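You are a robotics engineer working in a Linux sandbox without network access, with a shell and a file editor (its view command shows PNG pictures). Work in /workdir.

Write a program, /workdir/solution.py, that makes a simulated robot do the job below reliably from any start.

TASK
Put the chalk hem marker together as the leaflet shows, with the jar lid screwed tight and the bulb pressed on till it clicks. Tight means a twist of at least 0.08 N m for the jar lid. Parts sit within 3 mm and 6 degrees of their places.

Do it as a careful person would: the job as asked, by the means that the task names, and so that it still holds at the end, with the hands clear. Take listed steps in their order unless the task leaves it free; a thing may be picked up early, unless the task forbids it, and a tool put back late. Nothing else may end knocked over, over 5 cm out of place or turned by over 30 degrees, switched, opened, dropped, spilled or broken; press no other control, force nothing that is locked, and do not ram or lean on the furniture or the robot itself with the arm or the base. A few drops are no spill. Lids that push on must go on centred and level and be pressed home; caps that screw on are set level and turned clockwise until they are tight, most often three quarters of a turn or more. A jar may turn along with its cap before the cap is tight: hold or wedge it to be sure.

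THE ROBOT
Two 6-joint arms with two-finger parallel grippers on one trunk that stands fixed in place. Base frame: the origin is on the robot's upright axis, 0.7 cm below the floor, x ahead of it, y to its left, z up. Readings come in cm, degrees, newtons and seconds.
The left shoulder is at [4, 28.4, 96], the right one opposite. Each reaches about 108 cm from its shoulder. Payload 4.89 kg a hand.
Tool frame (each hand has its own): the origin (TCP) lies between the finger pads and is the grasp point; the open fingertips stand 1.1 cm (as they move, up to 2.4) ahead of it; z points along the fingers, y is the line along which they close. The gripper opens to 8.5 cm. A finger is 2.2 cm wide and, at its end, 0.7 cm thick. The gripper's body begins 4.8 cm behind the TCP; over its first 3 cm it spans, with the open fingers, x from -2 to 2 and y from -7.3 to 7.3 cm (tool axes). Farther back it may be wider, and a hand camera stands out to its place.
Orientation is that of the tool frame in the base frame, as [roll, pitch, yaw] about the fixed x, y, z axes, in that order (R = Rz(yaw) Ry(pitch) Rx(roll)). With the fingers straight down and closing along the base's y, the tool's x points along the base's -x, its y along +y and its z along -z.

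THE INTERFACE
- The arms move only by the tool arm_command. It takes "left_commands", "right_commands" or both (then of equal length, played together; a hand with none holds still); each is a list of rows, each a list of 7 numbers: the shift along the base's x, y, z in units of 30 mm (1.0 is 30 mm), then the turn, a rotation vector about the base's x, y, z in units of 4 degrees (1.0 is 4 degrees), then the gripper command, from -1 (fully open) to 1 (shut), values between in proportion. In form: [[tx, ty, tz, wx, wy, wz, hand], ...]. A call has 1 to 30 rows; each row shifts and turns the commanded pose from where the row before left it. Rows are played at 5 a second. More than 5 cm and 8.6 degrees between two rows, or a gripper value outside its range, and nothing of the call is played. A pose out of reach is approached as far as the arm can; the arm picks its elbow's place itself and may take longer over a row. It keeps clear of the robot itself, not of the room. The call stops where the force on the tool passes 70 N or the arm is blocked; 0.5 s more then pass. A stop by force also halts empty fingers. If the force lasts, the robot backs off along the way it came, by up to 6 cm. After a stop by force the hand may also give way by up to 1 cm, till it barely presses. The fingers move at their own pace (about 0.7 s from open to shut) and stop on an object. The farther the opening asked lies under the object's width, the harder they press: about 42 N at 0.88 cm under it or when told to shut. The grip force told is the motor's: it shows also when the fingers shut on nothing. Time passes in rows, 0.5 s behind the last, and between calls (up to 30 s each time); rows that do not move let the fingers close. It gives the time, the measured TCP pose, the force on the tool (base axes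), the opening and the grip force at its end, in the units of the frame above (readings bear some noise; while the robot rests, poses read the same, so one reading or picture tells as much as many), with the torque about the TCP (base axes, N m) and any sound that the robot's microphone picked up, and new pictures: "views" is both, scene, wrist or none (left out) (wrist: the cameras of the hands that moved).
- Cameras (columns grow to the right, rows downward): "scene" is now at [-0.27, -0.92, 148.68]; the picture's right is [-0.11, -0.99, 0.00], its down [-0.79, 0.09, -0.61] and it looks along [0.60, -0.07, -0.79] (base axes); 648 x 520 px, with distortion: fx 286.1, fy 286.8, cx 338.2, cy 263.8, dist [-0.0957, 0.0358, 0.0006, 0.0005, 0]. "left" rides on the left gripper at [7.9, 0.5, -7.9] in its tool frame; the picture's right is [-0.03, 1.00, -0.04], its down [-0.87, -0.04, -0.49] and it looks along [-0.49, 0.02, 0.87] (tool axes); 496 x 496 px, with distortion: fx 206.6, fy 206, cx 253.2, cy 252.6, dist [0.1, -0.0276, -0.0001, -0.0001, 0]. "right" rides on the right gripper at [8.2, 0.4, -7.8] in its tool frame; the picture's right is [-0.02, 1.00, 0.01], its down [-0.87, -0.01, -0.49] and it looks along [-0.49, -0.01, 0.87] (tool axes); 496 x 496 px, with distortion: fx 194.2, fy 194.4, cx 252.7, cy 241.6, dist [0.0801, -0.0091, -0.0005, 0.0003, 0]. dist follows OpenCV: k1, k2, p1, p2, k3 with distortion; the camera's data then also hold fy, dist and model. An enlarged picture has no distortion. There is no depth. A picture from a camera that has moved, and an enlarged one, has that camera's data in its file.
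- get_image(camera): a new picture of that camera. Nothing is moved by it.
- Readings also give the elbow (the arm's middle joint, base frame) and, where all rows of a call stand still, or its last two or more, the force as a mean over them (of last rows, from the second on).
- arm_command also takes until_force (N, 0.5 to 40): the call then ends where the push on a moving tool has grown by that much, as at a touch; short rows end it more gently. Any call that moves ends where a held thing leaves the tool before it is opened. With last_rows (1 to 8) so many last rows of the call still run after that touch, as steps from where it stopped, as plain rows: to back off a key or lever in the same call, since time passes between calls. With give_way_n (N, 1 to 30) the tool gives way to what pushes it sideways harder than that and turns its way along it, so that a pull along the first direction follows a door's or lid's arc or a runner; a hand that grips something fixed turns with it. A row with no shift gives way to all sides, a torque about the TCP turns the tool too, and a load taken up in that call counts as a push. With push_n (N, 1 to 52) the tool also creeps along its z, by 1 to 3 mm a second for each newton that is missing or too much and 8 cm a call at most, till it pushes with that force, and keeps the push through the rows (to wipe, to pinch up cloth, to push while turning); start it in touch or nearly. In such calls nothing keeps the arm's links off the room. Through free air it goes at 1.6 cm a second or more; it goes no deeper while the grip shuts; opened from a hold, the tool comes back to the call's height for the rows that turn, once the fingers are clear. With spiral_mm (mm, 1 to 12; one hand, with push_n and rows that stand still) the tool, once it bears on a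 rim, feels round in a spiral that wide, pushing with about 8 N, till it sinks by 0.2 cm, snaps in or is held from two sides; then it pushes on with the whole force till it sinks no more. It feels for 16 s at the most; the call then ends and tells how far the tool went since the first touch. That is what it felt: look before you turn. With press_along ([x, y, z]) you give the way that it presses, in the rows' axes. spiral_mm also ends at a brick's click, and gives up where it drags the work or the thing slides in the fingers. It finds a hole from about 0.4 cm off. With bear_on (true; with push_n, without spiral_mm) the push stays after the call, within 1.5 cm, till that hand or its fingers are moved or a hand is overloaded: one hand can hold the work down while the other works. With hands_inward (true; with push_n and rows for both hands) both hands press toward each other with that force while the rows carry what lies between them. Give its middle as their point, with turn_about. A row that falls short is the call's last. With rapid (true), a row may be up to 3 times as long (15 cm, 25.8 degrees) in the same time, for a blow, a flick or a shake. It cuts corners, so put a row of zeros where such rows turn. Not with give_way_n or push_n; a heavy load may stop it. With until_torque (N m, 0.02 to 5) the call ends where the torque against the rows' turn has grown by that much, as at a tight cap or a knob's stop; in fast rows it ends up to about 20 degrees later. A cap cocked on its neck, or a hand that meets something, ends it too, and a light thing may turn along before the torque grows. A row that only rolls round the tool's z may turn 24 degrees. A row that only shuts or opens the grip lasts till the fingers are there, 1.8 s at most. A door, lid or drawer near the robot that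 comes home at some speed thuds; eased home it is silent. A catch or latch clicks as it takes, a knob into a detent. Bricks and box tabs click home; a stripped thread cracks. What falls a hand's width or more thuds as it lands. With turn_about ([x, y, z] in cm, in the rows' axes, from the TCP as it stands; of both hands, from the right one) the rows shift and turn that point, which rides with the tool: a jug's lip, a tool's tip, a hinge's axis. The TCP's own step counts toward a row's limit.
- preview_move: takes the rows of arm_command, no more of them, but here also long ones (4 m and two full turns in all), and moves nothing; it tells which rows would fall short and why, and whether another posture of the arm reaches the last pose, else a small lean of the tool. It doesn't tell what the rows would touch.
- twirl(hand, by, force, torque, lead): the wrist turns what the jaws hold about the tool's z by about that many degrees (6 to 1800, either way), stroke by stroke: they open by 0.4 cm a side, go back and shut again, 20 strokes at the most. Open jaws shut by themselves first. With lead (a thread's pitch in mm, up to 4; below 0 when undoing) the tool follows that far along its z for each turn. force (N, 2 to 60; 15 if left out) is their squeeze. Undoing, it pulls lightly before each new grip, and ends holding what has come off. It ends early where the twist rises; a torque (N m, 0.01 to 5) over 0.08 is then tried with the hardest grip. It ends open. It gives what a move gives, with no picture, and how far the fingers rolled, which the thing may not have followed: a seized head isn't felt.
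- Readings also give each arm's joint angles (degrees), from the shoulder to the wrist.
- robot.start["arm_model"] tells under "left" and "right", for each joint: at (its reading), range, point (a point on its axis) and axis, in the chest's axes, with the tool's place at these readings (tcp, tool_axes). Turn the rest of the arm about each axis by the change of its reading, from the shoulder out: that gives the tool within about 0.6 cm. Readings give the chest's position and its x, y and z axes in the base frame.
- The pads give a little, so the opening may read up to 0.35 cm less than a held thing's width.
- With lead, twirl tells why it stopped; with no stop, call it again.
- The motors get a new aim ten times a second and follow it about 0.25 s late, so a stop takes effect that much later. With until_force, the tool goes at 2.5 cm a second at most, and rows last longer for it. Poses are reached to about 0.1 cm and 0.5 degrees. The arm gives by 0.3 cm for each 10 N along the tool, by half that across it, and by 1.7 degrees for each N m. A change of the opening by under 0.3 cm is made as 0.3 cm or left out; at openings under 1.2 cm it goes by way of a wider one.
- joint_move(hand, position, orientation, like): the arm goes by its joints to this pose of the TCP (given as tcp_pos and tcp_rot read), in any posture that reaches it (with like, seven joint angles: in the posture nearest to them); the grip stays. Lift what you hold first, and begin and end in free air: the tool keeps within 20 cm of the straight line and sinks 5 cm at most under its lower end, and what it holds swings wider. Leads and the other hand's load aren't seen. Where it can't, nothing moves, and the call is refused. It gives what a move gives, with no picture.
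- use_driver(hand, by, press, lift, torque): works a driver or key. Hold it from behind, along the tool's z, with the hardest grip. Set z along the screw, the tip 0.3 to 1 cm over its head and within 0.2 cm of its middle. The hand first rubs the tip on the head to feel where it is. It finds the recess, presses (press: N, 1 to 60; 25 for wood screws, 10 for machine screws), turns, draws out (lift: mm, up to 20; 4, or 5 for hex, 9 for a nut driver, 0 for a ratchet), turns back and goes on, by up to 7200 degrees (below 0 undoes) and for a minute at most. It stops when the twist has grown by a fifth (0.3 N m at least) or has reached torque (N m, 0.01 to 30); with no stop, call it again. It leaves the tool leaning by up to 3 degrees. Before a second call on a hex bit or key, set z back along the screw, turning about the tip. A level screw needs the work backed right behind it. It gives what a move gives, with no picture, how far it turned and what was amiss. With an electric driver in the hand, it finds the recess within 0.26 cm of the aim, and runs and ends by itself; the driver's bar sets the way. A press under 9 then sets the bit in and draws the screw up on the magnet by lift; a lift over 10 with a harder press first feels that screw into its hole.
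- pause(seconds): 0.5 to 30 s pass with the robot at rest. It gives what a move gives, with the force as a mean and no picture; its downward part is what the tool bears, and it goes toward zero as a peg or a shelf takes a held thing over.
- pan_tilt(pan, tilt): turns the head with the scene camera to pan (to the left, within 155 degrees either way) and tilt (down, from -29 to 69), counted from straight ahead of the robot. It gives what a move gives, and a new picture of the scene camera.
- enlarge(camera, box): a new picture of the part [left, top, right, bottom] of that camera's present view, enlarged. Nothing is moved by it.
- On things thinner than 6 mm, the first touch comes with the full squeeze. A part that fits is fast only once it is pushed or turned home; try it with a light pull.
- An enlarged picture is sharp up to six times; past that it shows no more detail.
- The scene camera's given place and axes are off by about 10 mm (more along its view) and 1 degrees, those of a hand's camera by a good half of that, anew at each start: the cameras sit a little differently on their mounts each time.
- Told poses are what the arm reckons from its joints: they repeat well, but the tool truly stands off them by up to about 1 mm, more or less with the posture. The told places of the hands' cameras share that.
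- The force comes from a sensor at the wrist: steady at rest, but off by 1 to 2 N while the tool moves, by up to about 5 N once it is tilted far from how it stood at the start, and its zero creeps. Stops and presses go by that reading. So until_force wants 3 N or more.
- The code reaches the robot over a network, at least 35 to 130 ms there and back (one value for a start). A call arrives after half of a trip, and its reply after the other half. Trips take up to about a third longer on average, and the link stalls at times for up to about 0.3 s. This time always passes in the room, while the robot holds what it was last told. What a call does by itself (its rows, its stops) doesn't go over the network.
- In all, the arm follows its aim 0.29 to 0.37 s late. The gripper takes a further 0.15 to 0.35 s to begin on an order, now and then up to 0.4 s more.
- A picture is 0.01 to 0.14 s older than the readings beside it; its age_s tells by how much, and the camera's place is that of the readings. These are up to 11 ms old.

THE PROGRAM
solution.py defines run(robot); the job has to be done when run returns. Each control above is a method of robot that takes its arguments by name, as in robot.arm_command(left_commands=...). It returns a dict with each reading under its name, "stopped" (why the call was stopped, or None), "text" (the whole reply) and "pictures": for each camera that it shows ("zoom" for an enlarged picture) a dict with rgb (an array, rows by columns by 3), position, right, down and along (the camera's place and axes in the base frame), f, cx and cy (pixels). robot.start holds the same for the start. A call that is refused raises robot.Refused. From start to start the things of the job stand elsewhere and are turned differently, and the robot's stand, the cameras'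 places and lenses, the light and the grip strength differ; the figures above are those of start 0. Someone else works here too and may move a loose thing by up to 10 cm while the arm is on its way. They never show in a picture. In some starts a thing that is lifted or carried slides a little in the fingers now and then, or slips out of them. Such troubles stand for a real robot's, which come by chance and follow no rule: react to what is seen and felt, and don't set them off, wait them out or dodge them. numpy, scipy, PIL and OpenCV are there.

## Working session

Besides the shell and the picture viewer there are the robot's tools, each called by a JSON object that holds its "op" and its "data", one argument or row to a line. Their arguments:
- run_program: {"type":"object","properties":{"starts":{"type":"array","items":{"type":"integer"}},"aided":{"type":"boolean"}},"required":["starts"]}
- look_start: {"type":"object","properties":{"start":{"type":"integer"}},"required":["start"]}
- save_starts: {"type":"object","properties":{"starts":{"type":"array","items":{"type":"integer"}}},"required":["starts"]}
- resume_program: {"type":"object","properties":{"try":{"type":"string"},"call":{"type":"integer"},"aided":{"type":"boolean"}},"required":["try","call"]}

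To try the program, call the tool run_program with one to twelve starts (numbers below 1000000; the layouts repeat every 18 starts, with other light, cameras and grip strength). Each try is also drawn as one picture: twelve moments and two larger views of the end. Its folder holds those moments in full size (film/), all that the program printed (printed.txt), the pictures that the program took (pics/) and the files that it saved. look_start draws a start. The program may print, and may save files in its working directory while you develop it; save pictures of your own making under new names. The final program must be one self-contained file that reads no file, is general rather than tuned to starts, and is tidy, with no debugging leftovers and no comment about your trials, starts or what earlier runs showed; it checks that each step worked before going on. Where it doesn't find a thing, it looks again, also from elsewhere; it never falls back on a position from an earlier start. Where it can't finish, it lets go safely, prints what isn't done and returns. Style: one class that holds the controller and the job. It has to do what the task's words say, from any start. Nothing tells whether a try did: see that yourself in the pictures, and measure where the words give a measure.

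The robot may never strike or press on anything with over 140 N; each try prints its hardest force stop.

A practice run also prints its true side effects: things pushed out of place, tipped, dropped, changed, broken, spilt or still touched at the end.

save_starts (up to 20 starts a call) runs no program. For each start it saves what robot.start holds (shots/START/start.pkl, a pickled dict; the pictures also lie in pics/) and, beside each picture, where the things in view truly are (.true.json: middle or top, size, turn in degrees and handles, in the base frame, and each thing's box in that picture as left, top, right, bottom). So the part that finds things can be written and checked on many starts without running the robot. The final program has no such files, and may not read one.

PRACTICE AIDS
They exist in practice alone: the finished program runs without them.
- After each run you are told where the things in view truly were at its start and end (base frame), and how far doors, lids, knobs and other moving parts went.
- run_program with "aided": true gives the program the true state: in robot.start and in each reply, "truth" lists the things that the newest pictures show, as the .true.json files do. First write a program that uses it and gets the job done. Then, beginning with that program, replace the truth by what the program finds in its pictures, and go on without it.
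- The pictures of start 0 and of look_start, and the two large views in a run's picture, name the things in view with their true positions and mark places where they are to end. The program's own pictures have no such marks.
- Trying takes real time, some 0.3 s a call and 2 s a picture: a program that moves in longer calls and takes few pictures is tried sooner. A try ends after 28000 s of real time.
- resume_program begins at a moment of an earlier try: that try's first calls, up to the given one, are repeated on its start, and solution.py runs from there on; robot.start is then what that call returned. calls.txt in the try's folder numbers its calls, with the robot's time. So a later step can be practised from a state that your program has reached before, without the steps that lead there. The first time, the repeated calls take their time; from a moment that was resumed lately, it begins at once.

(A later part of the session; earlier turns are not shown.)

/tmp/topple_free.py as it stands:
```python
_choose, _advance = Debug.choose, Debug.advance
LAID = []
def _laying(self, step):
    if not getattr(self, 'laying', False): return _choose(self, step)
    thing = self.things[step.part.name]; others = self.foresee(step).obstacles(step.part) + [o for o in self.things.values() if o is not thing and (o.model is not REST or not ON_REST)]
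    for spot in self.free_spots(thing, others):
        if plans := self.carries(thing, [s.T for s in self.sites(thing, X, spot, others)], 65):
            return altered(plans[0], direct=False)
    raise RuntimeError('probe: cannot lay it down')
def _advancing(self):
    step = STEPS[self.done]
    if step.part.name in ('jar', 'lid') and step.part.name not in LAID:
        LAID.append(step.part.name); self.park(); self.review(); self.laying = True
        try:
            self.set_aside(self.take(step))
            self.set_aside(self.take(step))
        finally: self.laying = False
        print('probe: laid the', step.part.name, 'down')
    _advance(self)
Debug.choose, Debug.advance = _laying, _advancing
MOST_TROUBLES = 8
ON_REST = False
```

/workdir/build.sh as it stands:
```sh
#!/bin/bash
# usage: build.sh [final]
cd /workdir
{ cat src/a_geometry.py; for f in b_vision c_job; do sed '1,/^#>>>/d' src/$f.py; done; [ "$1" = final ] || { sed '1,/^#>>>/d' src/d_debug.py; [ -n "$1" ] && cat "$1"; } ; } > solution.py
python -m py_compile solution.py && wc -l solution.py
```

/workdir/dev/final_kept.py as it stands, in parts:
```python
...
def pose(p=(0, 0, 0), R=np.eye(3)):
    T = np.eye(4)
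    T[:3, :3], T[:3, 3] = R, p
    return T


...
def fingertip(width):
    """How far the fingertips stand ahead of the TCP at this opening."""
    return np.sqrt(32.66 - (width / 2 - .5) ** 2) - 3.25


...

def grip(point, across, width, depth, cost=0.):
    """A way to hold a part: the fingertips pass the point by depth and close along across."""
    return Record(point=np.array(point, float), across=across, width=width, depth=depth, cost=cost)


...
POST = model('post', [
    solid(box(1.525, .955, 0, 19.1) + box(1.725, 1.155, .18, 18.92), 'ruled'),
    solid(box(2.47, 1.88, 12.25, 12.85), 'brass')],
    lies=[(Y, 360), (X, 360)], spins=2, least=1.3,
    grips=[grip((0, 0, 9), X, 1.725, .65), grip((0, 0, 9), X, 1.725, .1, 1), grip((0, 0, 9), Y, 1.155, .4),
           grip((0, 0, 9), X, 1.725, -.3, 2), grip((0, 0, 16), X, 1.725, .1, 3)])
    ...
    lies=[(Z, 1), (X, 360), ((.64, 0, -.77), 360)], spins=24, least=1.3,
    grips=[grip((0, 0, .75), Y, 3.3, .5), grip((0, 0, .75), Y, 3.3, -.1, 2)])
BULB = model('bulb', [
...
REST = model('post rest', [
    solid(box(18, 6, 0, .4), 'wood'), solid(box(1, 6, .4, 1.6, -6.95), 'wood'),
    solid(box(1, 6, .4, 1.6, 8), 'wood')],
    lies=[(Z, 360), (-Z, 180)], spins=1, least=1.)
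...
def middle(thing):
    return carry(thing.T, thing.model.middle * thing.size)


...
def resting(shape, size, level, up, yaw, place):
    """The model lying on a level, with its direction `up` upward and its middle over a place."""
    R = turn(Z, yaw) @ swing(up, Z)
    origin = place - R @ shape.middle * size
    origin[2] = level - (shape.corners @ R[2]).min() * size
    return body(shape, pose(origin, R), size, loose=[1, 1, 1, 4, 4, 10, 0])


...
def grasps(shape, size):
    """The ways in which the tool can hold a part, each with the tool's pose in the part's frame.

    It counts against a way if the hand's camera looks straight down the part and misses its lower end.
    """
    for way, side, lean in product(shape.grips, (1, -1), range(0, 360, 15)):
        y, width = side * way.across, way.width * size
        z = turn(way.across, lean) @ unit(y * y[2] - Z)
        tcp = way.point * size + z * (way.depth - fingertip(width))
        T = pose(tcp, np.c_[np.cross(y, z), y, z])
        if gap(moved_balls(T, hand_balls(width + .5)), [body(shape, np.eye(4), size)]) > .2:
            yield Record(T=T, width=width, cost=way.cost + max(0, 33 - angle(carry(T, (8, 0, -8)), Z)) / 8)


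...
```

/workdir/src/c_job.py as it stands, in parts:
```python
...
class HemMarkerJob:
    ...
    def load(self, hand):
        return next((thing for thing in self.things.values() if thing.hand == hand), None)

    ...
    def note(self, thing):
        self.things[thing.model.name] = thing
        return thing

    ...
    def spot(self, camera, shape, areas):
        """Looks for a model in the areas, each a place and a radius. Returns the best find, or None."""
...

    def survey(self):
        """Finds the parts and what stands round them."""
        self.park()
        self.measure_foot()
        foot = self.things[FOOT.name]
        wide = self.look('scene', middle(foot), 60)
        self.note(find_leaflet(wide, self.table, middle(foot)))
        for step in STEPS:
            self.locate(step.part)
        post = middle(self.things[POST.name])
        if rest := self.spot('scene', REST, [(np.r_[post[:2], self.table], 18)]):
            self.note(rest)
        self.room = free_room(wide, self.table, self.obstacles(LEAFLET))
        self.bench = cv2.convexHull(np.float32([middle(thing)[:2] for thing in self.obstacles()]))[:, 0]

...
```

```bash
cd /workdir && awk '$1>=470 && $1<=770' runs/034_start4/log.txt | grep -E "note lid|plan|TROUBLE|until_force|set_aside" | cut -c1-200; echo; awk '$1>=400 && $1<=480' runs/033_start14/log.txt | grep -E "note lid|plan|TROUBLE|until_force|set_aside" | cut -c1-200
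```

```text
 474.4 #203   note lid  [ 60.13 -66.73  74.49] match 0.90 size 1.005 err [ 0.03 -0.13  0.09] tilt 1.1/0 yaw -19.9/174.0
 479.9 #205     arm_command {'until_force': 6}   [ 60.28 -67.95  76.13] F [1.5, -2.4, 0.8] M [0.21, 0.21, 0.1] w 4.80   
 483.0 #207   note lid right [-0.19 -0.06  2.05] match 0.90 size 1.005 err [ 0.03 -0.13  0.09] tilt 1.1/0 yaw -79.9/174.0
 483.0 #207 set_aside  cpu 77
 487.3 #209   note lid  [ 60.16 -66.78  99.9 ] match 0.90 size 1.005 err [-5.84  0.42 24.7 ] tilt 0.9/59 yaw -79.9/71.0
 487.3 #209 TROUBLE the lid slipped out of the fingers 4.80 0.00
 519.2 #231   note lid  [ 68.01 -67.9   74.4 ] match 0.73 size 1.005 err [0.01 0.   0.1 ] tilt 138.9/140 yaw 15.2/80.0
 519.2 #231   plan right RELAY cost 2.57 0.97 1.60 tcp [ 1.6   0.   -0.17] x [-0.5   0.   -0.87] lean 19 30 open 4.92 0.7s
 528.6 #234   note lid  [ 68.08 -67.9   74.4 ] match 0.69 size 1.005 err [0.08 0.   0.1 ] tilt 138.8/140 yaw 13.6/80.0
 528.6 #234   plan right RELAY cost 0.77 0.76 1.51 tcp [ 1.6   0.   -0.17] x [-0.5   0.   -0.87] lean 19 30 open 4.92 0.8s
 534.3 #237   note lid  [ 68.07 -67.91  74.41] match 0.68 size 1.005 err [ 0.07 -0.01  0.11] tilt 138.3/140 yaw 9.4/80.0
 534.3 #237   plan right RELAY cost 0.66 0.69 1.47 tcp [ 1.6   0.   -0.17] x [-0.5   0.   -0.87] lean 20 30 open 4.92 0.8s
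 540.3 #239     arm_command {'until_force': 6}   [ 68.3  -67.53  76.48] F [-0.1, -0.8, 0.0] M [0.1, -0.04, -0.02] w 4.93   
 543.4 #241   note lid right [-0.34  0.04  2.09] match 0.68 size 1.005 err [0.07 0.09 0.11] tilt 138.3/140 yaw 29.3/80.0
 543.4 #241 set_aside  cpu 86
 556.2 #245     arm_command {'until_force': 6}   [ 45.79 -45.93  77.49] F [0.6, -1.9, 1.1] M [0.13, 0.14, 0.07] w 3.23 above -16.25 aside 22.01  
 558.7 #246     arm_command {'until_force': 4}  the row's line, as far along as the tool got  [ 45.8  -45.93  76.65] F [1.5, -2.4, 1.6] M [0.25, 0.19, 0.11] w 3.23 above -17.09 aside 21.98  
 558.7 #246   note lid  [ 45.77 -44.59  75.01] match 0.68 size 1.005 err [-0.03 -0.09  0.21] tilt 89.9/92 yaw -33.1/178.0
 563.0 #248   plan right RELAY cost 6.29 3.33 0.96 tcp [-1.22  0.    2.87] x [-0.87  0.   -0.5 ] lean 60 30 open 4.92 1.4s
 576.6 #252   note lid  [ 46.23 -44.37  74.92] match 0.89 size 1.005 err [-0.07  0.23  0.12] tilt 89.9/90 yaw -168.4/-179.0
 576.6 #252   plan right RELAY cost 4.93 3.03 1.40 tcp [-1.22  0.    2.87] x [-0.87  0.   -0.5 ] lean 60 30 open 4.92 1.4s
 583.2 #255   note lid  [ 46.24 -44.33  74.92] match 0.94 size 1.005 err [-0.06  0.27  0.12] tilt 90.2/90 yaw 176.3/-179.0
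 583.2 #255   plan right RELAY cost 6.33 2.96 1.38 tcp [-1.22  0.    2.87] x [-0.87  0.   -0.5 ] lean 61 30 open 4.92 1.3s
 589.7 #257     arm_command {'until_force': 6}   [ 46.55 -42.62  76.14] F [-2.0, 1.1, -1.0] M [-0.2, -0.14, 0.24] w 4.93   
 594.9 #260 TROUBLE the fingers did not close on the lid as they should 4.80 4.88
 622.8 #283   note lid  [ 45.4  -45.96  75.01] match 0.91 size 1.005 err [0.   0.04 0.21] tilt 85.3/85 yaw -130.7/152.0
 622.8 #283   plan right RELAY cost 6.50 2.98 1.52 tcp [-1.22  0.    2.87] x [-0.87  0.   -0.5 ] lean 57 30 open 4.92 1.4s
 636.3 #287   note lid  [ 45.39 -45.68  75.01] match 0.95 size 1.005 err [-0.01  0.32  0.21] tilt 85.4/85 yaw -130.7/152.0
 636.3 #287   plan right RELAY cost 4.95 2.82 1.63 tcp [-1.22  0.    2.87] x [-0.87  0.   -0.5 ] lean 57 30 open 4.92 1.4s
 642.8 #290   note lid  [ 45.44 -45.71  75.  ] match 0.94 size 1.005 err [0.04 0.29 0.2 ] tilt 85.9/85 yaw -129.0/152.0
 642.8 #290   plan right RELAY cost 4.92 2.84 1.58 tcp [-1.22  0.    2.87] x [-0.87  0.   -0.5 ] lean 57 30 open 4.92 1.4s
 649.2 #292     arm_command {'until_force': 6}   [ 46.01 -44.19  76.34] F [-0.3, 0.3, -0.2] M [-0.03, -0.06, 0.0] w 4.93   
 652.7 #294   note lid right [-0.25  0.03  2.08] match 0.94 size 1.005 err [0.04 0.29 0.2 ] tilt 85.9/86 yaw -17.3/152.0
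 652.7 #294 set_aside  cpu 103
 654.3 #295   note lid  [ 45.43 -45.69  77.96] match 0.94 size 1.005 err [-1.57 -3.89  3.16] tilt 85.9/89 yaw -17.2/159.0
 654.3 #295 TROUBLE the lid slipped out of the fingers 4.80 0.00
 681.9 #318   note lid  [ 46.31 -41.45  75.02] match 0.92 size 1.005 err [-0.09 -0.05  0.22] tilt 84.8/85 yaw 61.0/172.0
 681.9 #318   plan right RELAY cost 6.06 2.53 1.53 tcp [-1.22  0.    2.87] x [-0.87  0.   -0.5 ] lean 56 30 open 4.92 1.3s
 694.0 #321   note lid  [ 46.27 -41.59  75.  ] match 0.93 size 1.005 err [-0.13 -0.19  0.2 ] tilt 85.8/85 yaw 37.7/172.0
 694.0 #321   plan right RELAY cost 6.59 3.03 1.56 tcp [-1.22  0.    2.87] x [-0.87  0.   -0.5 ] lean 56 30 open 4.92 1.4s
 700.5 #324   note lid  [ 46.26 -41.63  74.99] match 0.95 size 1.005 err [-0.14 -0.23  0.19] tilt 86.0/85 yaw 12.3/172.0
 700.5 #324   plan right RELAY cost 4.70 2.64 1.56 tcp [-1.22  0.    2.87] x [-0.87  0.   -0.5 ] lean 56 30 open 4.92 1.3s
 706.6 #326     arm_command {'until_force': 6}   [ 45.71 -43.17  76.33] F [1.2, -2.9, 1.7] M [0.0, 0.25, 0.26] w 4.93   
 711.8 #329 TROUBLE the fingers did not close on the lid as they should 4.80 4.88
 726.2 #339   note lid  [ 52.66 -34.33  74.52] match 0.84 size 1.005 err [ 0.06 -0.13  0.12] tilt 2.2/0 yaw -10.1/36.0
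 726.2 #339   plan right direct cost 3.04 1.80 1.25 tcp [0.  0.  2.6] x [-1.  0.  0.] lean 2 2 open 4.92 1.0s
 736.7 #342   note lid  [ 52.61 -34.21  74.52] match 0.94 size 1.005 err [ 0.01 -0.01  0.12] tilt 2.0/0 yaw -19.8/36.0
 736.7 #342   plan right direct cost 0.60 1.05 1.04 tcp [0.  0.  2.6] x [ 1. -0.  0.] lean 2 2 open 4.92 1.0s
 742.8 #345   note lid  [ 52.6  -34.22  74.51] match 0.95 size 1.005 err [-0.   -0.02  0.11] tilt 1.3/0 yaw -29.5/36.0
 742.8 #345   plan right direct cost 0.71 1.16 1.05 tcp [0.  0.  2.6] x [ 1. -0.  0.] lean 1 2 open 4.92 1.0s
 748.8 #347     arm_command {'until_force': 6}   [ 52.6  -34.26  75.92] F [0.0, 0.2, 0.8] M [-0.05, 0.02, 0.01] w 4.88   
 751.9 #349   note lid right [0.02 0.04 1.42] match 0.95 size 1.005 err [-0.    0.08  0.11] tilt 1.3/0 yaw -179.5/36.0
 758.5 #352   note lid right [-0.04  0.01  1.52] match 0.83 size 1.005 err [0.06 0.04 0.07] tilt 1.9/3 yaw -171.4/44.0
 765.2 #354     arm_command {'until_force': 5}   [ 65.76 -35.33  94.7 ] F [0.5, 0.7, 3.7] M [-0.05, 0.02, 0.02] w 3.23 above 0.43 aside 0.06  
 766.7 #355     arm_command {'until_force': 5}  the row's line, as far along as the tool got  [ 65.79 -35.34  94.7 ] F [1.3, 0.7, 2.2] M [-0.03, 0.05, 0.02] w 3.23 above 0.44 aside 0.09  

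 404.7 #176   plan right RELAY cost 6.97 3.48 1.48 tcp [-1.22  0.    2.88] x [-0.87  0.   -0.5 ] lean 61 30 open 4.99 2.1s
 417.8 #180   note lid  [62.63 -8.67 74.96] match 0.91 size 1.028 err [ 0.13 -0.17  0.06] tilt 89.6/89 yaw 12.1/1.0
 417.8 #180   plan right RELAY cost 6.52 3.22 1.30 tcp [-1.22  0.    2.88] x [-0.87  0.   -0.5 ] lean 60 30 open 4.99 2.1s
 425.2 #183   note lid  [62.57 -8.71 74.99] match 0.89 size 1.028 err [ 0.07 -0.21  0.09] tilt 90.2/89 yaw -3.8/1.0
 425.2 #183   plan right RELAY cost 5.01 3.19 1.32 tcp [-1.22  0.    2.88] x [-0.87  0.   -0.5 ] lean 60 30 open 4.99 2.1s
 432.4 #185     arm_command {'until_force': 6}   [ 62.7  -10.43  76.23] F [-0.7, -0.9, -0.3] M [0.02, -0.07, -0.1] w 5.00   
 437.1 #188 TROUBLE the fingers did not close on the lid as they should 3.76 5.00
 449.1 #197   note lid  [60.81 -6.53 74.4 ] match 0.99 size 1.028 err [ 0.11 -0.13  0.1 ] tilt 139.8/141 yaw -3.5/27.0
 449.1 #197   plan right RELAY cost 2.43 0.94 1.49 tcp [ 1.59  0.   -0.15] x [-0.5   0.   -0.87] lean 20 30 open 4.99 2.0s
 461.3 #200   note lid  [60.74 -6.29 74.39] match 0.75 size 1.028 err [0.04 0.11 0.09] tilt 140.8/141 yaw -4.9/27.0
 461.3 #200   plan right RELAY cost 0.35 0.62 1.23 tcp [ 1.59  0.   -0.15] x [-0.5   0.   -0.87] lean 21 30 open 4.99 1.2s
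 467.6 #203   note lid  [60.75 -6.32 74.44] match 0.76 size 1.028 err [0.05 0.08 0.14] tilt 139.4/141 yaw -6.2/27.0
 467.6 #203   plan right RELAY cost 0.28 0.58 1.19 tcp [ 1.59  0.   -0.15] x [-0.5   0.   -0.87] lean 19 30 open 4.99 1.2s
 473.9 #205     arm_command {'until_force': 6}   [61.02 -6.3  76.57] F [0.0, -1.0, 0.5] M [0.14, -0.01, -0.06] w 5.00   
 477.1 #207   note lid right [-0.45 -0.04  2.1 ] match 0.76 size 1.028 err [ 0.05 -0.02  0.14] tilt 139.4/140 yaw -6.2/29.0
 477.1 #207 set_aside  cpu 100
```

```bash
cd /workdir && python - <<'E'
import glob
def rep(a,b):
    hits=[p for p in glob.glob('src/[abc]_*.py') if a in open(p).read()]
    assert len(hits)==1,(hits,a); s=open(hits[0]).read(); assert s.count(a)==1; open(hits[0],'w').write(s.replace(a,b))
rep('''def grip(point, across, width, depth, cost=0.):
    """A way to hold a part: the fingertips pass the point by depth and close along across."""
    return Record(point=np.array(point, float), across=across, width=width, depth=depth, cost=cost)
''','''def grip(point, across, width, depth, cost=0., shift=0.):
    """A way to hold a part: the fingertips pass the point by depth and close along across.

    Leaning fingers are moved up along their width by at most shift, to keep their low corners off the table.
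    """
    return Record(point=np.array(point, float), across=across, width=width, depth=depth, cost=cost, shift=shift)
''')
rep("grip((0, 0, .75), Y, 3.3, -.1, 2)","grip((0, 0, .75), Y, 3.3, .3, 2, shift=.5)")
rep('''        tcp = way.point * size + z * (way.depth - fingertip(width))
        T = pose(tcp, np.c_[np.cross(y, z), y, z])
''','''        x = np.cross(y, z)
        tcp = way.point * size + z * (way.depth - fingertip(width)) + x * np.clip(x[2], -way.shift, way.shift)
        T = pose(tcp, np.c_[x, y, z])
''')
rep('''        post = middle(self.things[POST.name])
        if rest := self.spot('scene', REST, [(np.r_[post[:2], self.table], 18)]):
            self.note(rest)
''','''        self.note(self.find_rest())
''')
rep('''    def survey(self):
''','''    def find_rest(self):
        """The post's rest. If it is not seen near the post, it is taken to be hidden under it."""
        post = self.things[POST.name]
        below, yaw = np.r_[middle(post)[:2], self.table], np.degrees(np.arctan2(post.T[1, 2], post.T[0, 2]))
        rest = self.spot('scene', REST, [(below, 18)])
        return rest if rest and norm(middle(rest) - below) < 15 else resting(REST, self.size, self.table, Z, yaw, below)

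    def survey(self):
''')
E
./build.sh /tmp/topple_free.py
```

```text
1783 solution.py
```

{"op": "run_program", "data": {
  "starts": [4,14,1,7,8,15],
  "aided": true
}}

```text
start 4: the program ran to its end; ended at 842 s after 355 calls; force stops 0; side effects: none; picture: runs/035_start4/film.png
truly, at the start (base frame, cm): hem marker foot middle [62.6, -35.8, 75.7], turned 9.0 degrees; ruled post middle [62.8, -20.8, 75.4], turned -61.0 degrees; nozzle slider middle [42.7, -69.6, 74.5], turned -69.0 degrees; chalk jar middle [48.8, -45.7, 75.6], turned 61.0 degrees; jar lid middle [60.1, -66.6, 74.4], turned 174.0 degrees; puffer bulb middle [59.6, -60.2, 75.0], turned -124.0 degrees; black crepe swatch middle [43.6, -83.1, 74.9], turned -82.0 degrees; green satin swatch middle [57.9, -81.0, 74.9], turned -82.0 degrees; post rest middle [63.5, -21.9, 74.0], turned -65.0 degrees; card rest middle [53.8, -86.0, 73.9], turned -82.0 degrees; grey wool swatch middle [46.8, -91.5, 74.9], turned -82.0 degrees; red satin swatch middle [61.1, -89.3, 74.9], turned -82.0 degrees
truly, at the end (base frame, cm): hem marker foot middle [62.6, -35.8, 75.7], turned 9.0 degrees; ruled post middle [59.6, -36.3, 83.9], turned -171.0 degrees; nozzle slider middle [64.0, -35.7, 88.5], turned 9.0 degrees; chalk jar middle [65.6, -35.4, 89.9], turned 99.0 degrees; jar lid middle [65.7, -35.4, 92.6], turned 8.0 degrees; puffer bulb middle [65.8, -35.4, 95.6], turned 170.0 degrees
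The post is on the foot.
The slider is on the post.
Trouble: the jar slipped out of the fingers.
The jar is on the slider.
probe: laid the lid down
The lid is tight at 0.15 N m.
The lid is on the jar.
The bulb is on the lid.
t 842.1 views 104 calls 355 cpu 145

start 14: the program ran to its end; ended at 817 s after 314 calls; force stops 0; side effects: none; picture: runs/035_start14/film.png
truly, at the start (base frame, cm): hem marker foot middle [60.0, 15.4, 75.7], turned 130.0 degrees; ruled post middle [44.9, 24.2, 75.1], turned -48.0 degrees; nozzle slider middle [71.5, -15.7, 74.6], turned -131.0 degrees; chalk jar middle [75.8, 3.1, 75.6], turned 141.0 degrees; jar lid middle [56.2, 0.9, 74.4], turned -92.0 degrees; puffer bulb middle [78.9, -19.2, 75.0], turned 173.0 degrees; leaflet middle [84.2, 30.3, 86.5], turned -44.0 degrees; post rest middle [45.2, 27.3, 74.0], turned -30.0 degrees; black crepe swatch middle [87.4, -26.8, 74.9], turned -41.0 degrees
truly, at the end (base frame, cm): hem marker foot middle [60.0, 15.4, 75.7], turned 130.0 degrees; ruled post middle [62.0, 13.0, 84.2], turned -50.0 degrees; nozzle slider middle [59.0, 16.4, 88.8], turned 130.0 degrees; chalk jar middle [57.9, 17.7, 90.2], turned -140.0 degrees; jar lid middle [57.8, 17.8, 93.0], turned 21.0 degrees; puffer bulb middle [57.7, 17.8, 96.0], turned -99.0 degrees
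The post is on the foot.
The slider is on the post.
probe: laid the jar down
The jar is on the slider.
probe: laid the lid down
The lid is tight at 0.16 N m.
The lid is on the jar.
The bulb is on the lid.
t 816.5 views 75 calls 314 cpu 129

start 1: the program ran to its end; ended at 648 s after 317 calls; force stops 0; side effects: none; picture: runs/035_start1/film.png
truly, at the start (base frame, cm): hem marker foot middle [54.8, 19.6, 76.4], turned -157.0 degrees; ruled post middle [40.5, 32.8, 76.0], turned -56.0 degrees; nozzle slider middle [69.2, 10.5, 75.2], turned 171.0 degrees; chalk jar middle [62.1, 2.9, 76.3], turned -100.0 degrees; jar lid middle [77.7, 0.4, 75.0], turned -146.0 degrees; puffer bulb middle [39.3, 13.2, 75.7], turned 19.0 degrees; leaflet middle [78.1, 38.1, 87.5], turned -43.0 degrees; black crepe swatch middle [76.1, -13.9, 75.5], turned -69.0 degrees; grey wool swatch middle [80.8, -21.1, 75.5], turned -69.0 degrees; post rest middle [43.0, 31.9, 74.6], turned -46.0 degrees; card rest middle [86.3, -14.6, 74.6], turned -69.0 degrees; green satin swatch middle [89.2, -9.0, 75.5], turned -69.0 degrees
truly, at the end (base frame, cm): hem marker foot middle [54.8, 19.6, 76.4], turned -157.0 degrees; ruled post middle [57.6, 20.9, 84.8], turned -157.0 degrees; nozzle slider middle [53.5, 19.1, 89.4], turned -157.0 degrees; chalk jar middle [51.9, 18.5, 90.8], turned -157.0 degrees; jar lid middle [77.3, -9.9, 75.0], turned -161.0 degrees; puffer bulb middle [39.3, 13.2, 75.7], turned 19.0 degrees
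The post is on the foot.
The slider is on the post.
Trouble: the jar slipped out of the fingers.
The jar is on the slider.
Trouble: the lid is not where it was.
Trouble: the lid slipped out of the fingers.
Trouble: the lid is not where it was.
Trouble: the lid is not where it was.
Trouble: the lid is not where it was.
Trouble: the lid is not where it was.
Trouble: the lid is not where it was.
Not done: lid, bulb
t 647.7 views 138 calls 317 cpu 179

start 7: the program ran to its end; ended at 825 s after 328 calls; force stops 0; side effects: none; picture: runs/035_start7/film.png
truly, at the start (base frame, cm): hem marker foot middle [68.6, -42.3, 76.5], turned -161.0 degrees; ruled post middle [65.3, -18.6, 76.3], turned -73.0 degrees; nozzle slider middle [59.1, -31.7, 75.4], turned 10.0 degrees; chalk jar middle [68.0, -31.7, 76.5], turned -2.0 degrees; jar lid middle [49.9, -67.8, 75.3], turned 113.0 degrees; puffer bulb middle [62.4, -60.2, 75.9], turned -18.0 degrees; post rest middle [65.3, -18.6, 74.9], turned -73.0 degrees; black crepe swatch middle [50.8, -79.4, 75.9], turned -87.0 degrees; green satin swatch middle [65.7, -78.6, 75.9], turned -87.0 degrees; card rest middle [60.9, -83.3, 74.9], turned -87.0 degrees; grey wool swatch middle [53.2, -88.2, 75.9], turned -87.0 degrees
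truly, at the end (base frame, cm): hem marker foot middle [68.6, -42.3, 76.5], turned -161.0 degrees; ruled post middle [71.3, -41.3, 84.6], turned -161.0 degrees; nozzle slider middle [67.3, -42.7, 89.1], turned -161.0 degrees; chalk jar middle [65.8, -43.2, 90.4], turned 109.0 degrees; jar lid middle [65.7, -43.2, 93.0], turned 134.0 degrees; puffer bulb middle [65.6, -43.3, 96.0], turned 83.0 degrees
The post is on the foot.
The slider is on the post.
probe: laid the jar down
The jar is on the slider.
probe: laid the lid down
The lid is tight at 0.15 N m.
The lid is on the jar.
The bulb is on the lid.
t 825.2 views 77 calls 328 cpu 132

start 8: the program ran to its end; ended at 930 s after 383 calls; force stops 0; side effects: none; picture: runs/035_start8/film.png
truly, at the start (base frame, cm): hem marker foot middle [46.2, 13.7, 76.8], turned 44.0 degrees; ruled post middle [39.8, 20.6, 76.5], turned -48.0 degrees; nozzle slider middle [58.5, -0.9, 75.6], turned -78.0 degrees; chalk jar middle [67.0, 8.9, 76.7], turned 157.0 degrees; jar lid middle [88.7, -9.1, 75.5], turned -62.0 degrees; puffer bulb middle [66.6, 22.0, 76.1], turned -142.0 degrees; black crepe swatch middle [75.6, -26.0, 76.0], turned -59.0 degrees; grey wool swatch middle [81.8, -32.6, 76.0], turned -59.0 degrees; card rest middle [86.3, -24.8, 75.0], turned -59.0 degrees; green satin swatch middle [88.2, -18.5, 76.0], turned -59.0 degrees; post rest middle [39.8, 20.6, 75.1], turned -48.0 degrees; red satin swatch middle [94.5, -25.0, 76.0], turned -59.0 degrees; leaflet middle [88.0, 26.9, 87.8], turned -38.0 degrees
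truly, at the end (base frame, cm): hem marker foot middle [46.2, 13.7, 76.8], turned 44.0 degrees; ruled post middle [44.0, 11.5, 85.1], turned 44.0 degrees; nozzle slider middle [47.3, 14.6, 89.8], turned 44.0 degrees; chalk jar middle [48.5, 15.8, 91.2], turned -136.0 degrees; jar lid middle [48.6, 15.8, 93.9], turned 89.0 degrees; puffer bulb middle [48.6, 15.9, 97.0], turned -99.0 degrees
The post is on the foot.
The slider is on the post.
probe: laid the jar down
The jar is on the slider.
probe: laid the lid down
The lid is tight at 0.14 N m.
The lid is on the jar.
The bulb is on the lid.
t 930.4 views 101 calls 383 cpu 165

start 15: the program ran to its end; ended at 766 s after 321 calls; force stops 0; side effects: none; picture: runs/035_start15/film.png
truly, at the start (base frame, cm): hem marker foot middle [57.1, 4.8, 76.0], turned -125.0 degrees; ruled post middle [48.7, 17.9, 75.2], turned -46.0 degrees; nozzle slider middle [73.6, -14.6, 74.8], turned -64.0 degrees; chalk jar middle [79.2, -9.3, 75.9], turned -42.0 degrees; jar lid middle [86.9, -4.5, 74.7], turned -52.0 degrees; puffer bulb middle [72.8, 18.6, 75.3], turned 57.0 degrees; post rest middle [49.4, 20.0, 74.3], turned -20.0 degrees; leaflet middle [82.8, 31.1, 86.2], turned -49.0 degrees; black crepe swatch middle [84.9, -20.9, 75.1], turned -51.0 degrees; grey wool swatch middle [91.5, -26.3, 75.1], turned -51.0 degrees
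truly, at the end (base frame, cm): hem marker foot middle [57.1, 4.8, 76.0], turned -125.0 degrees; ruled post middle [58.8, 7.3, 84.2], turned -125.0 degrees; nozzle slider middle [56.2, 3.7, 88.7], turned -125.0 degrees; chalk jar middle [55.3, 2.3, 90.1], turned -35.0 degrees; jar lid middle [55.2, 2.3, 92.7], turned -21.0 degrees; puffer bulb middle [55.1, 2.2, 95.7], turned 46.0 degrees
The post is on the foot.
The slider is on the post.
Trouble: the jar slipped out of the fingers.
The jar is on the slider.
probe: laid the lid down
Trouble: the lid could not be lined up with the jar.
Trouble: the lid slipped out of the fingers.
The lid is tight at 0.15 N m.
The lid is on the jar.
The bulb is on the lid.
t 765.7 views 92 calls 321 cpu 143
```

```bash
cd /workdir && cp dev/final_kept.py solution.py; for d in runs/035*; do echo $d $(grep -c set_aside $d/log.txt) relays; grep -E "TROUBLE|note post rest" $d/log.txt | cut -c1-150; done
```

```text
runs/035_start1 3 relays
  46.1 #39   note post rest  [42.85 32.18 74.65] match 0.66 size 1.033 
 289.1 #135 TROUBLE the jar slipped out of the fingers 3.44 0.00
 406.6 #189 TROUBLE the lid is not where it was 3.44 4.96
 467.2 #224 TROUBLE the lid slipped out of the fingers 3.44 0.00
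 500.0 #246 TROUBLE the lid is not where it was 5.04 3.00
 522.0 #255 TROUBLE the lid is not where it was 5.04 3.00
 546.4 #265 TROUBLE the lid is not where it was 5.04 5.00
 572.4 #275 TROUBLE the lid is not where it was 5.04 5.00
 637.1 #312 TROUBLE the lid is not where it was 8.52 5.00
runs/035_start14 6 relays
  46.6 #32   note post rest  [45.52 24.63 74.11] match 0.00 size 1.027 
runs/035_start15 4 relays
  85.2 #44   note post rest  [49.36 20.4  74.37] match 0.70 size 1.005 
 252.9 #115 TROUBLE the jar slipped out of the fingers 3.32 0.00
 511.1 #223 TROUBLE the lid could not be lined up with the jar 3.32 3.12
 518.0 #225 TROUBLE the lid slipped out of the fingers 3.32 0.00
runs/035_start4 6 relays
  89.8 #49   note post rest  [ 62.8  -21.55  74.42] match 0.72 size 1.011 
 265.4 #124 TROUBLE the jar slipped out of the fingers 8.51 0.00
runs/035_start7 7 relays
  82.2 #37   note post rest  [ 63.41 -18.55  75.92] match 0.63 size 0.989 
runs/035_start8 7 relays
 121.0 #72   note post rest  [39.05 20.36 75.85] match 0.71 size 1.022 
```

```bash
cd /workdir && awk '$1>=385' runs/035_start1/log.txt | grep -E "note lid|track.* lid|TROUBLE|set_aside|locate|plan" | cut -c1-170 | head -60; echo; awk '$1>=440 && $1<=520' runs/035_start15/log.txt | grep -E "note lid|plan|TROUBLE|set_aside" | cut -c1-170; sed -n '/    def doubted/,/    def spot/p;/    def areas/,/    def measure_foot/p' src/c_job.py; python - <<'E'
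import pickle,cv2,numpy as np,re
L=pickle.load(open('runs/035_start1/views.pkl','rb'))
ks=sorted({int(m) for m in re.findall(r'track v(\d+) lid',open('runs/035_start1/log.txt').read())})[-18:]
t=[]
for k in ks:
    im=cv2.resize(cv2.imdecode(L[k]['rgb'],1)[...,::-1].copy(),(250,250),interpolation=cv2.INTER_AREA)
    cv2.putText(im,str(k),(2,16),0,.6,(0,255,255),1); t.append(im)
while len(t)%6: t.append(t[0]*0)
cv2.imwrite('/tmp/m.png',np.vstack([np.hstack(t[i:i+6]) for i in range(0,len(t),6)]))
E
```

```text
 392.0 #183   track v60 lid merit 1.68 match 0.87 [77.54  0.22 75.43] up [ 0.   -0.01  1.  ] err [-0.16 -0.18  0.43] tilt 0.7/0 yaw -10.1/-146.0
 401.0 #186   track v61 lid merit 1.59 match 0.92 [77.88  0.48 75.04] up [0.02 0.   1.  ] err [0.18 0.08 0.04] tilt 1.1/0 yaw -5.8/-146.0
 401.0 #186   note lid  [77.88  0.48 75.04] match 0.92 size 1.033 err [0.18 0.08 0.04] tilt 1.1/0 yaw -6.1/-146.0
 406.6 #189   track v62 lid merit 0.16 match 0.10 [78.08  2.01 75.36] up [0.03 0.01 1.  ] err [-2.92 -2.19  0.36] tilt 1.5/0 yaw 9.5/-143.0
 406.6 #189 TROUBLE the lid is not where it was 3.44 4.96
 417.2 #194   track v64 lid merit 0.74 match 0.35 [51.6  18.45 93.05] up [0.04 0.02 1.  ] err [-29.4   14.25  18.05] tilt 2.5/0 yaw -155.2/-143.0
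 417.2 #195   track v65 lid merit 0.22 match 0.16 [76.96  1.52 75.43] up [-0.  0.  1.] err [-4.04 -2.68  0.43] tilt 0.2/0 yaw -6.1/-143.0
 417.2 #195 locate lid  cpu 96
 417.2 #212   note lid  [81.36  4.01 75.02] match 0.76 size 1.033 err [ 0.36 -0.19  0.02] tilt 0.4/0 yaw -7.0/-143.0
 417.2 #212   plan right direct cost 2.03 0.84 1.19 tcp [0.   0.   2.61] x [ 1. -0.  0.] lean 0 1 open 5.01 1.7s
 445.1 #215   track v83 lid merit 1.68 match 0.94 [81.24  4.26 74.88] up [0.04 0.01 1.  ] err [ 0.24  0.06 -0.12] tilt 2.3/0 yaw -7.8/-143.0
 445.1 #215   note lid  [81.14  4.26 75.07] match 0.93 size 1.033 err [0.14 0.06 0.07] tilt 2.4/0 yaw -8.0/-143.0
 445.1 #215   plan right direct cost 0.03 0.41 1.11 tcp [0.   0.   2.61] x [-1.  0.  0.] lean 2 1 open 5.01 1.7s
 451.7 #218   track v84 lid merit 1.77 match 0.94 [81.1   4.12 75.03] up [ 0.03 -0.01  1.  ] err [ 0.1  -0.08  0.03] tilt 1.9/0 yaw -22.9/-143.0
 451.7 #218   note lid  [81.01  4.25 75.29] match 0.84 size 1.033 err [0.01 0.05 0.29] tilt 0.5/0 yaw -20.5/-143.0
 451.7 #218   plan right direct cost -0.10 0.32 1.08 tcp [0.   0.   2.61] x [-1.  0.  0.] lean 0 1 open 5.01 1.8s
 460.9 #222   note lid right [0.02 0.09 1.31] match 0.84 size 1.033 err [0.01 0.15 0.19] tilt 0.5/0 yaw -50.5/-143.0
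 467.2 #224   note lid  [52.54 18.08 95.86] match 0.84 size 1.033 err [-25.56  25.38  20.26] tilt 1.2/85 yaw -66.6/109.0
 467.2 #224 TROUBLE the lid slipped out of the fingers 3.44 0.00
 478.9 #230   track v86 lid merit 0.77 match 0.37 [51.6  18.44 93.06] up [0.04 0.02 1.  ] err [-25.7   28.34  18.06] tilt 2.5/138 yaw -155.4/-161.0
 478.9 #231   track v87 lid merit 0.59 match 0.51 [53.5  19.21 75.08] up [-0.08 -0.07  0.99] err [-23.8   29.11   0.08] tilt 6.2/138 yaw -64.3/-161.0
 478.9 #231 locate lid  cpu 122
 478.9 #243   note lid  [69.42 23.67 75.01] match 0.81 size 1.033 err [-7.88 33.57  0.01] tilt 0.1/138 yaw 6.8/-161.0
 478.9 #243   plan left direct cost 2.73 1.47 1.27 tcp [0.   0.   2.61] x [ 1. -0.  0.] lean 0 1 open 5.01 1.8s
 500.0 #246   track v100 lid merit 0.20 match 0.10 [65.88 21.44 75.77] up [0.11 0.03 0.99] err [-11.42  31.34   0.77] tilt 6.5/138 yaw -2.0/-161.0
 500.0 #246 TROUBLE the lid is not where it was 5.04 3.00
 510.8 #251   track v102 lid merit 0.76 match 0.36 [51.58 18.44 93.07] up [0.04 0.02 1.  ] err [-25.72  28.34  18.07] tilt 2.7/138 yaw -153.6/-161.0
 510.8 #252   track v103 lid merit 1.44 match 0.80 [69.87 23.84 74.5 ] up [-0. -0.  1.] err [-7.43 33.74 -0.5 ] tilt 0.1/138 yaw 5.1/-161.0
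 510.8 #252   plan left direct cost 2.73 1.47 1.27 tcp [0.   0.   2.61] x [ 1. -0.  0.] lean 0 1 open 5.01 1.9s
 522.0 #255   track v104 lid merit 0.20 match 0.11 [66.31 21.65 76.29] up [0.12 0.03 0.99] err [-10.99  31.55   1.29] tilt 6.8/138 yaw 8.5/-161.0
 522.0 #255 TROUBLE the lid is not where it was 5.04 3.00
 533.0 #260   track v106 lid merit 0.80 match 0.33 [52.95 18.72 92.89] up [-0.13 -0.21  0.97] err [-24.35  28.62  17.89] tilt 14.4/138 yaw -160.5/-161.0
 533.0 #261   track v107 lid merit 1.43 match 0.80 [69.4  23.69 74.99] up [-0. -0.  1.] err [-7.9  33.59 -0.01] tilt 0.1/138 yaw 7.0/-161.0
 533.0 #261   plan right direct cost 2.74 1.16 1.58 tcp [0.48 0.   2.55] x [ 0.97  0.   -0.26] lean 15 15 open 5.01 1.6s
 546.4 #265   track v108 lid merit 0.11 match 0.06 [66.3  25.12 76.39] up [0.04 0.03 1.  ] err [-11.    35.02   1.39] tilt 2.7/138 yaw 18.5/-161.0
 546.4 #265 TROUBLE the lid is not where it was 5.04 5.00
 558.5 #270   track v110 lid merit 0.75 match 0.35 [51.6  18.45 93.05] up [0.04 0.02 1.  ] err [-25.7   28.35  18.05] tilt 2.6/138 yaw -153.3/-161.0
 558.5 #271   track v111 lid merit 1.44 match 0.80 [69.87 23.84 74.5 ] up [-0. -0.  1.] err [-7.43 33.74 -0.5 ] tilt 0.1/138 yaw 5.1/-161.0
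 558.5 #271   plan right direct cost 2.73 1.16 1.58 tcp [0.48 0.   2.55] x [ 0.97  0.   -0.26] lean 15 15 open 5.01 2.0s
 572.4 #275   track v112 lid merit 0.11 match 0.07 [66.63 24.96 76.95] up [0.03 0.03 1.  ] err [-10.67  34.86   1.95] tilt 2.4/138 yaw 11.5/-161.0
 572.4 #275 TROUBLE the lid is not where it was 5.04 5.00
 584.6 #280   track v114 lid merit 0.76 match 0.35 [51.61 18.45 93.05] up [0.04 0.02 1.  ] err [-25.69  28.35  18.05] tilt 2.4/138 yaw -153.1/-161.0
 584.6 #281   track v115 lid merit 1.44 match 0.80 [69.87 23.84 74.5 ] up [-0. -0.  1.] err [-7.43 33.74 -0.5 ] tilt 0.1/138 yaw 5.1/-161.0
 584.6 #281 locate lid  cpu 156
 615.1 #305   note lid  [ 77.71 -10.12  74.94] match 0.75 size 1.033 err [ 0.41 -0.22 -0.06] tilt 138.6/138 yaw -62.4/-161.0
 615.1 #305   plan right RELAY cost 3.37 2.06 1.31 tcp [ 1.59  0.   -0.14] x [ 0.5  -0.    0.87] lean 19 30 open 5.01 1.1s
 630.3 #309   track v134 lid merit 1.28 match 0.72 [77.14 -9.77 74.79] up [ 0.7  0.1 -0.7] err [-0.16  0.13 -0.21] tilt 134.6/138 yaw -58.0/-161.0
 630.3 #309   note lid  [77.27 -9.89 75.02] match 0.72 size 1.033 err [-0.03  0.01  0.02] tilt 134.5/138 yaw -58.7/-161.0
 630.3 #309   plan right RELAY cost 0.59 1.45 0.64 tcp [1.77 0.   0.3 ] x [ 0.26 -0.    0.97] lean 30 15 open 5.01 1.2s
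 637.1 #312   track v135 lid merit 0.82 match 0.53 [77.32 -9.63 75.03] up [ 0.62  0.09 -0.78] err [0.02 0.27 0.03] tilt 141.2/138 yaw -61.4/-161.0
 637.1 #312 TROUBLE the lid is not where it was 8.52 5.00
 647.7 #317   track v137 lid merit 0.76 match 0.36 [51.58 18.44 93.07] up [0.04 0.03 1.  ] err [-25.72  28.34  18.07] tilt 2.9/138 yaw -153.1/-161.0

 440.6 #195   note lid right [ 0.29 -0.02  1.62] match 0.91 size 1.005 err [-0.07 -0.15  0.08] tilt 86.4/86 yaw -131.6/-4.0
 440.6 #195 set_aside  cpu 98
 457.4 #200   note lid  [69.18 -9.71 74.83] match 0.91 size 1.005 err [-0.02 -0.01  0.13] tilt 0.2/1 yaw 44.9/101.0
 461.7 #202   plan right direct cost 1.76 0.55 1.22 tcp [0.  0.  2.6] x [ 1. -0.  0.] lean 0 1 open 4.92 1.9s
 469.0 #205   note lid  [69.12 -9.61 74.68] match 0.89 size 1.005 err [-0.08  0.09 -0.02] tilt 1.7/0 yaw 30.6/101.0
 469.0 #205   plan right direct cost 1.50 0.42 1.09 tcp [0.  0.  2.6] x [ 1. -0.  0.] lean 2 1 open 4.92 1.8s
 475.9 #208   note lid  [69.18 -9.74 74.88] match 0.75 size 1.005 err [-0.02 -0.04  0.18] tilt 0.2/0 yaw 28.6/101.0
 475.9 #208   plan right direct cost -0.19 0.33 0.98 tcp [0.  0.  2.6] x [ 1. -0.  0.] lean 0 1 open 4.92 2.1s
 486.0 #212   note lid right [-0.05  0.07  1.37] match 0.75 size 1.005 err [-0.12 -0.04  0.18] tilt 0.2/0 yaw -121.4/101.0
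 492.2 #215   note lid right [0.53 0.14 4.73] match 0.53 size 1.005 err [-0.16 -0.03 -7.77] tilt 20.9/20 yaw -125.7/89.0
 497.4 #217   note lid right [-0.05  0.07  1.37] match 0.75 size 1.005 err [ 1.16  1.64 -3.85] tilt 22.7/38 yaw -125.9/91.0
 501.6 #219   note lid right [0.39 0.07 4.71] match 0.53 size 1.005 err [-0.06  0.08 -7.7 ] tilt 21.8/20 yaw -126.6/88.0
 506.6 #221   note lid right [-0.05  0.07  1.37] match 0.75 size 1.005 err [ 1.22  1.66 -3.89] tilt 23.9/39 yaw -125.7/91.0
 511.1 #223   note lid right [0.39 0.07 4.77] match 0.59 size 1.005 err [-0.07  0.07 -7.81] tilt 22.0/20 yaw -126.4/88.0
 511.1 #223 TROUBLE the lid could not be lined up with the jar 3.32 3.12
 518.0 #225   note lid  [ 68.87 -10.02  74.48] match 0.59 size 1.005 err [-5.63  2.68 -0.42] tilt 22.9/5 yaw -121.3/168.0
 518.0 #225 TROUBLE the lid slipped out of the fingers 3.32 0.00
    def doubted(self, thing):
        """The thing, with less merit for each time that a hand has missed it there, and if it is inside the marker."""
        doubts = sum(name == thing.model.name and norm(place - middle(thing)) < 3 for name, place in self.decoys)
        if thing.model is not FOOT:
            others = [part for part in self.marker() if part.model is not thing.model]
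            doubts += gap(np.r_[middle(thing), 0][None], others) < -.5
        return altered(thing, merit=thing.merit - .4 * doubts)

    def spot(self, camera, shape, areas):
    def areas(self):
        """Overlapping areas that cover the job's part of the table, the likeliest first."""
        picture = self.robot.start['pictures']['scene']
        centre = picture['position'] + np.array(picture['along']) * (
            (self.table - picture['position'][2]) / picture['along'][2])
        if FOOT.name in self.things:
            centre[:2] = middle(self.things[FOOT.name])[:2]
        return [(centre + shift, 34) for shift in (0 * X, 30 * Y, -30 * Y, 25 * X, -20 * X)]

    def locate(self, shape, places=()):
        """Finds a part: at the likely places, then all over the table, by the head's camera and then a hand's."""
        areas = self.areas()
        if thing := self.spot('scene', shape, [(place, 14) for place in places] + areas):
            return self.note(thing)
        for place in [*places, *((place + areas[0][0]) / 2 for place, _ in areas)]:
            for lookout in self.lookouts(place, 26 if LEAFLET.name in self.things else 40, 1):
                self.bring(lookout.hand, lookout.T)
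                self.jaws(lookout.hand, WIDEST)
                if thing := self.spot(lookout.hand, shape, [(place, 22)]):
                    return self.note(thing)
        raise RuntimeError(f'the {shape.name} is nowhere to be seen')

    def measure_foot(self):
```

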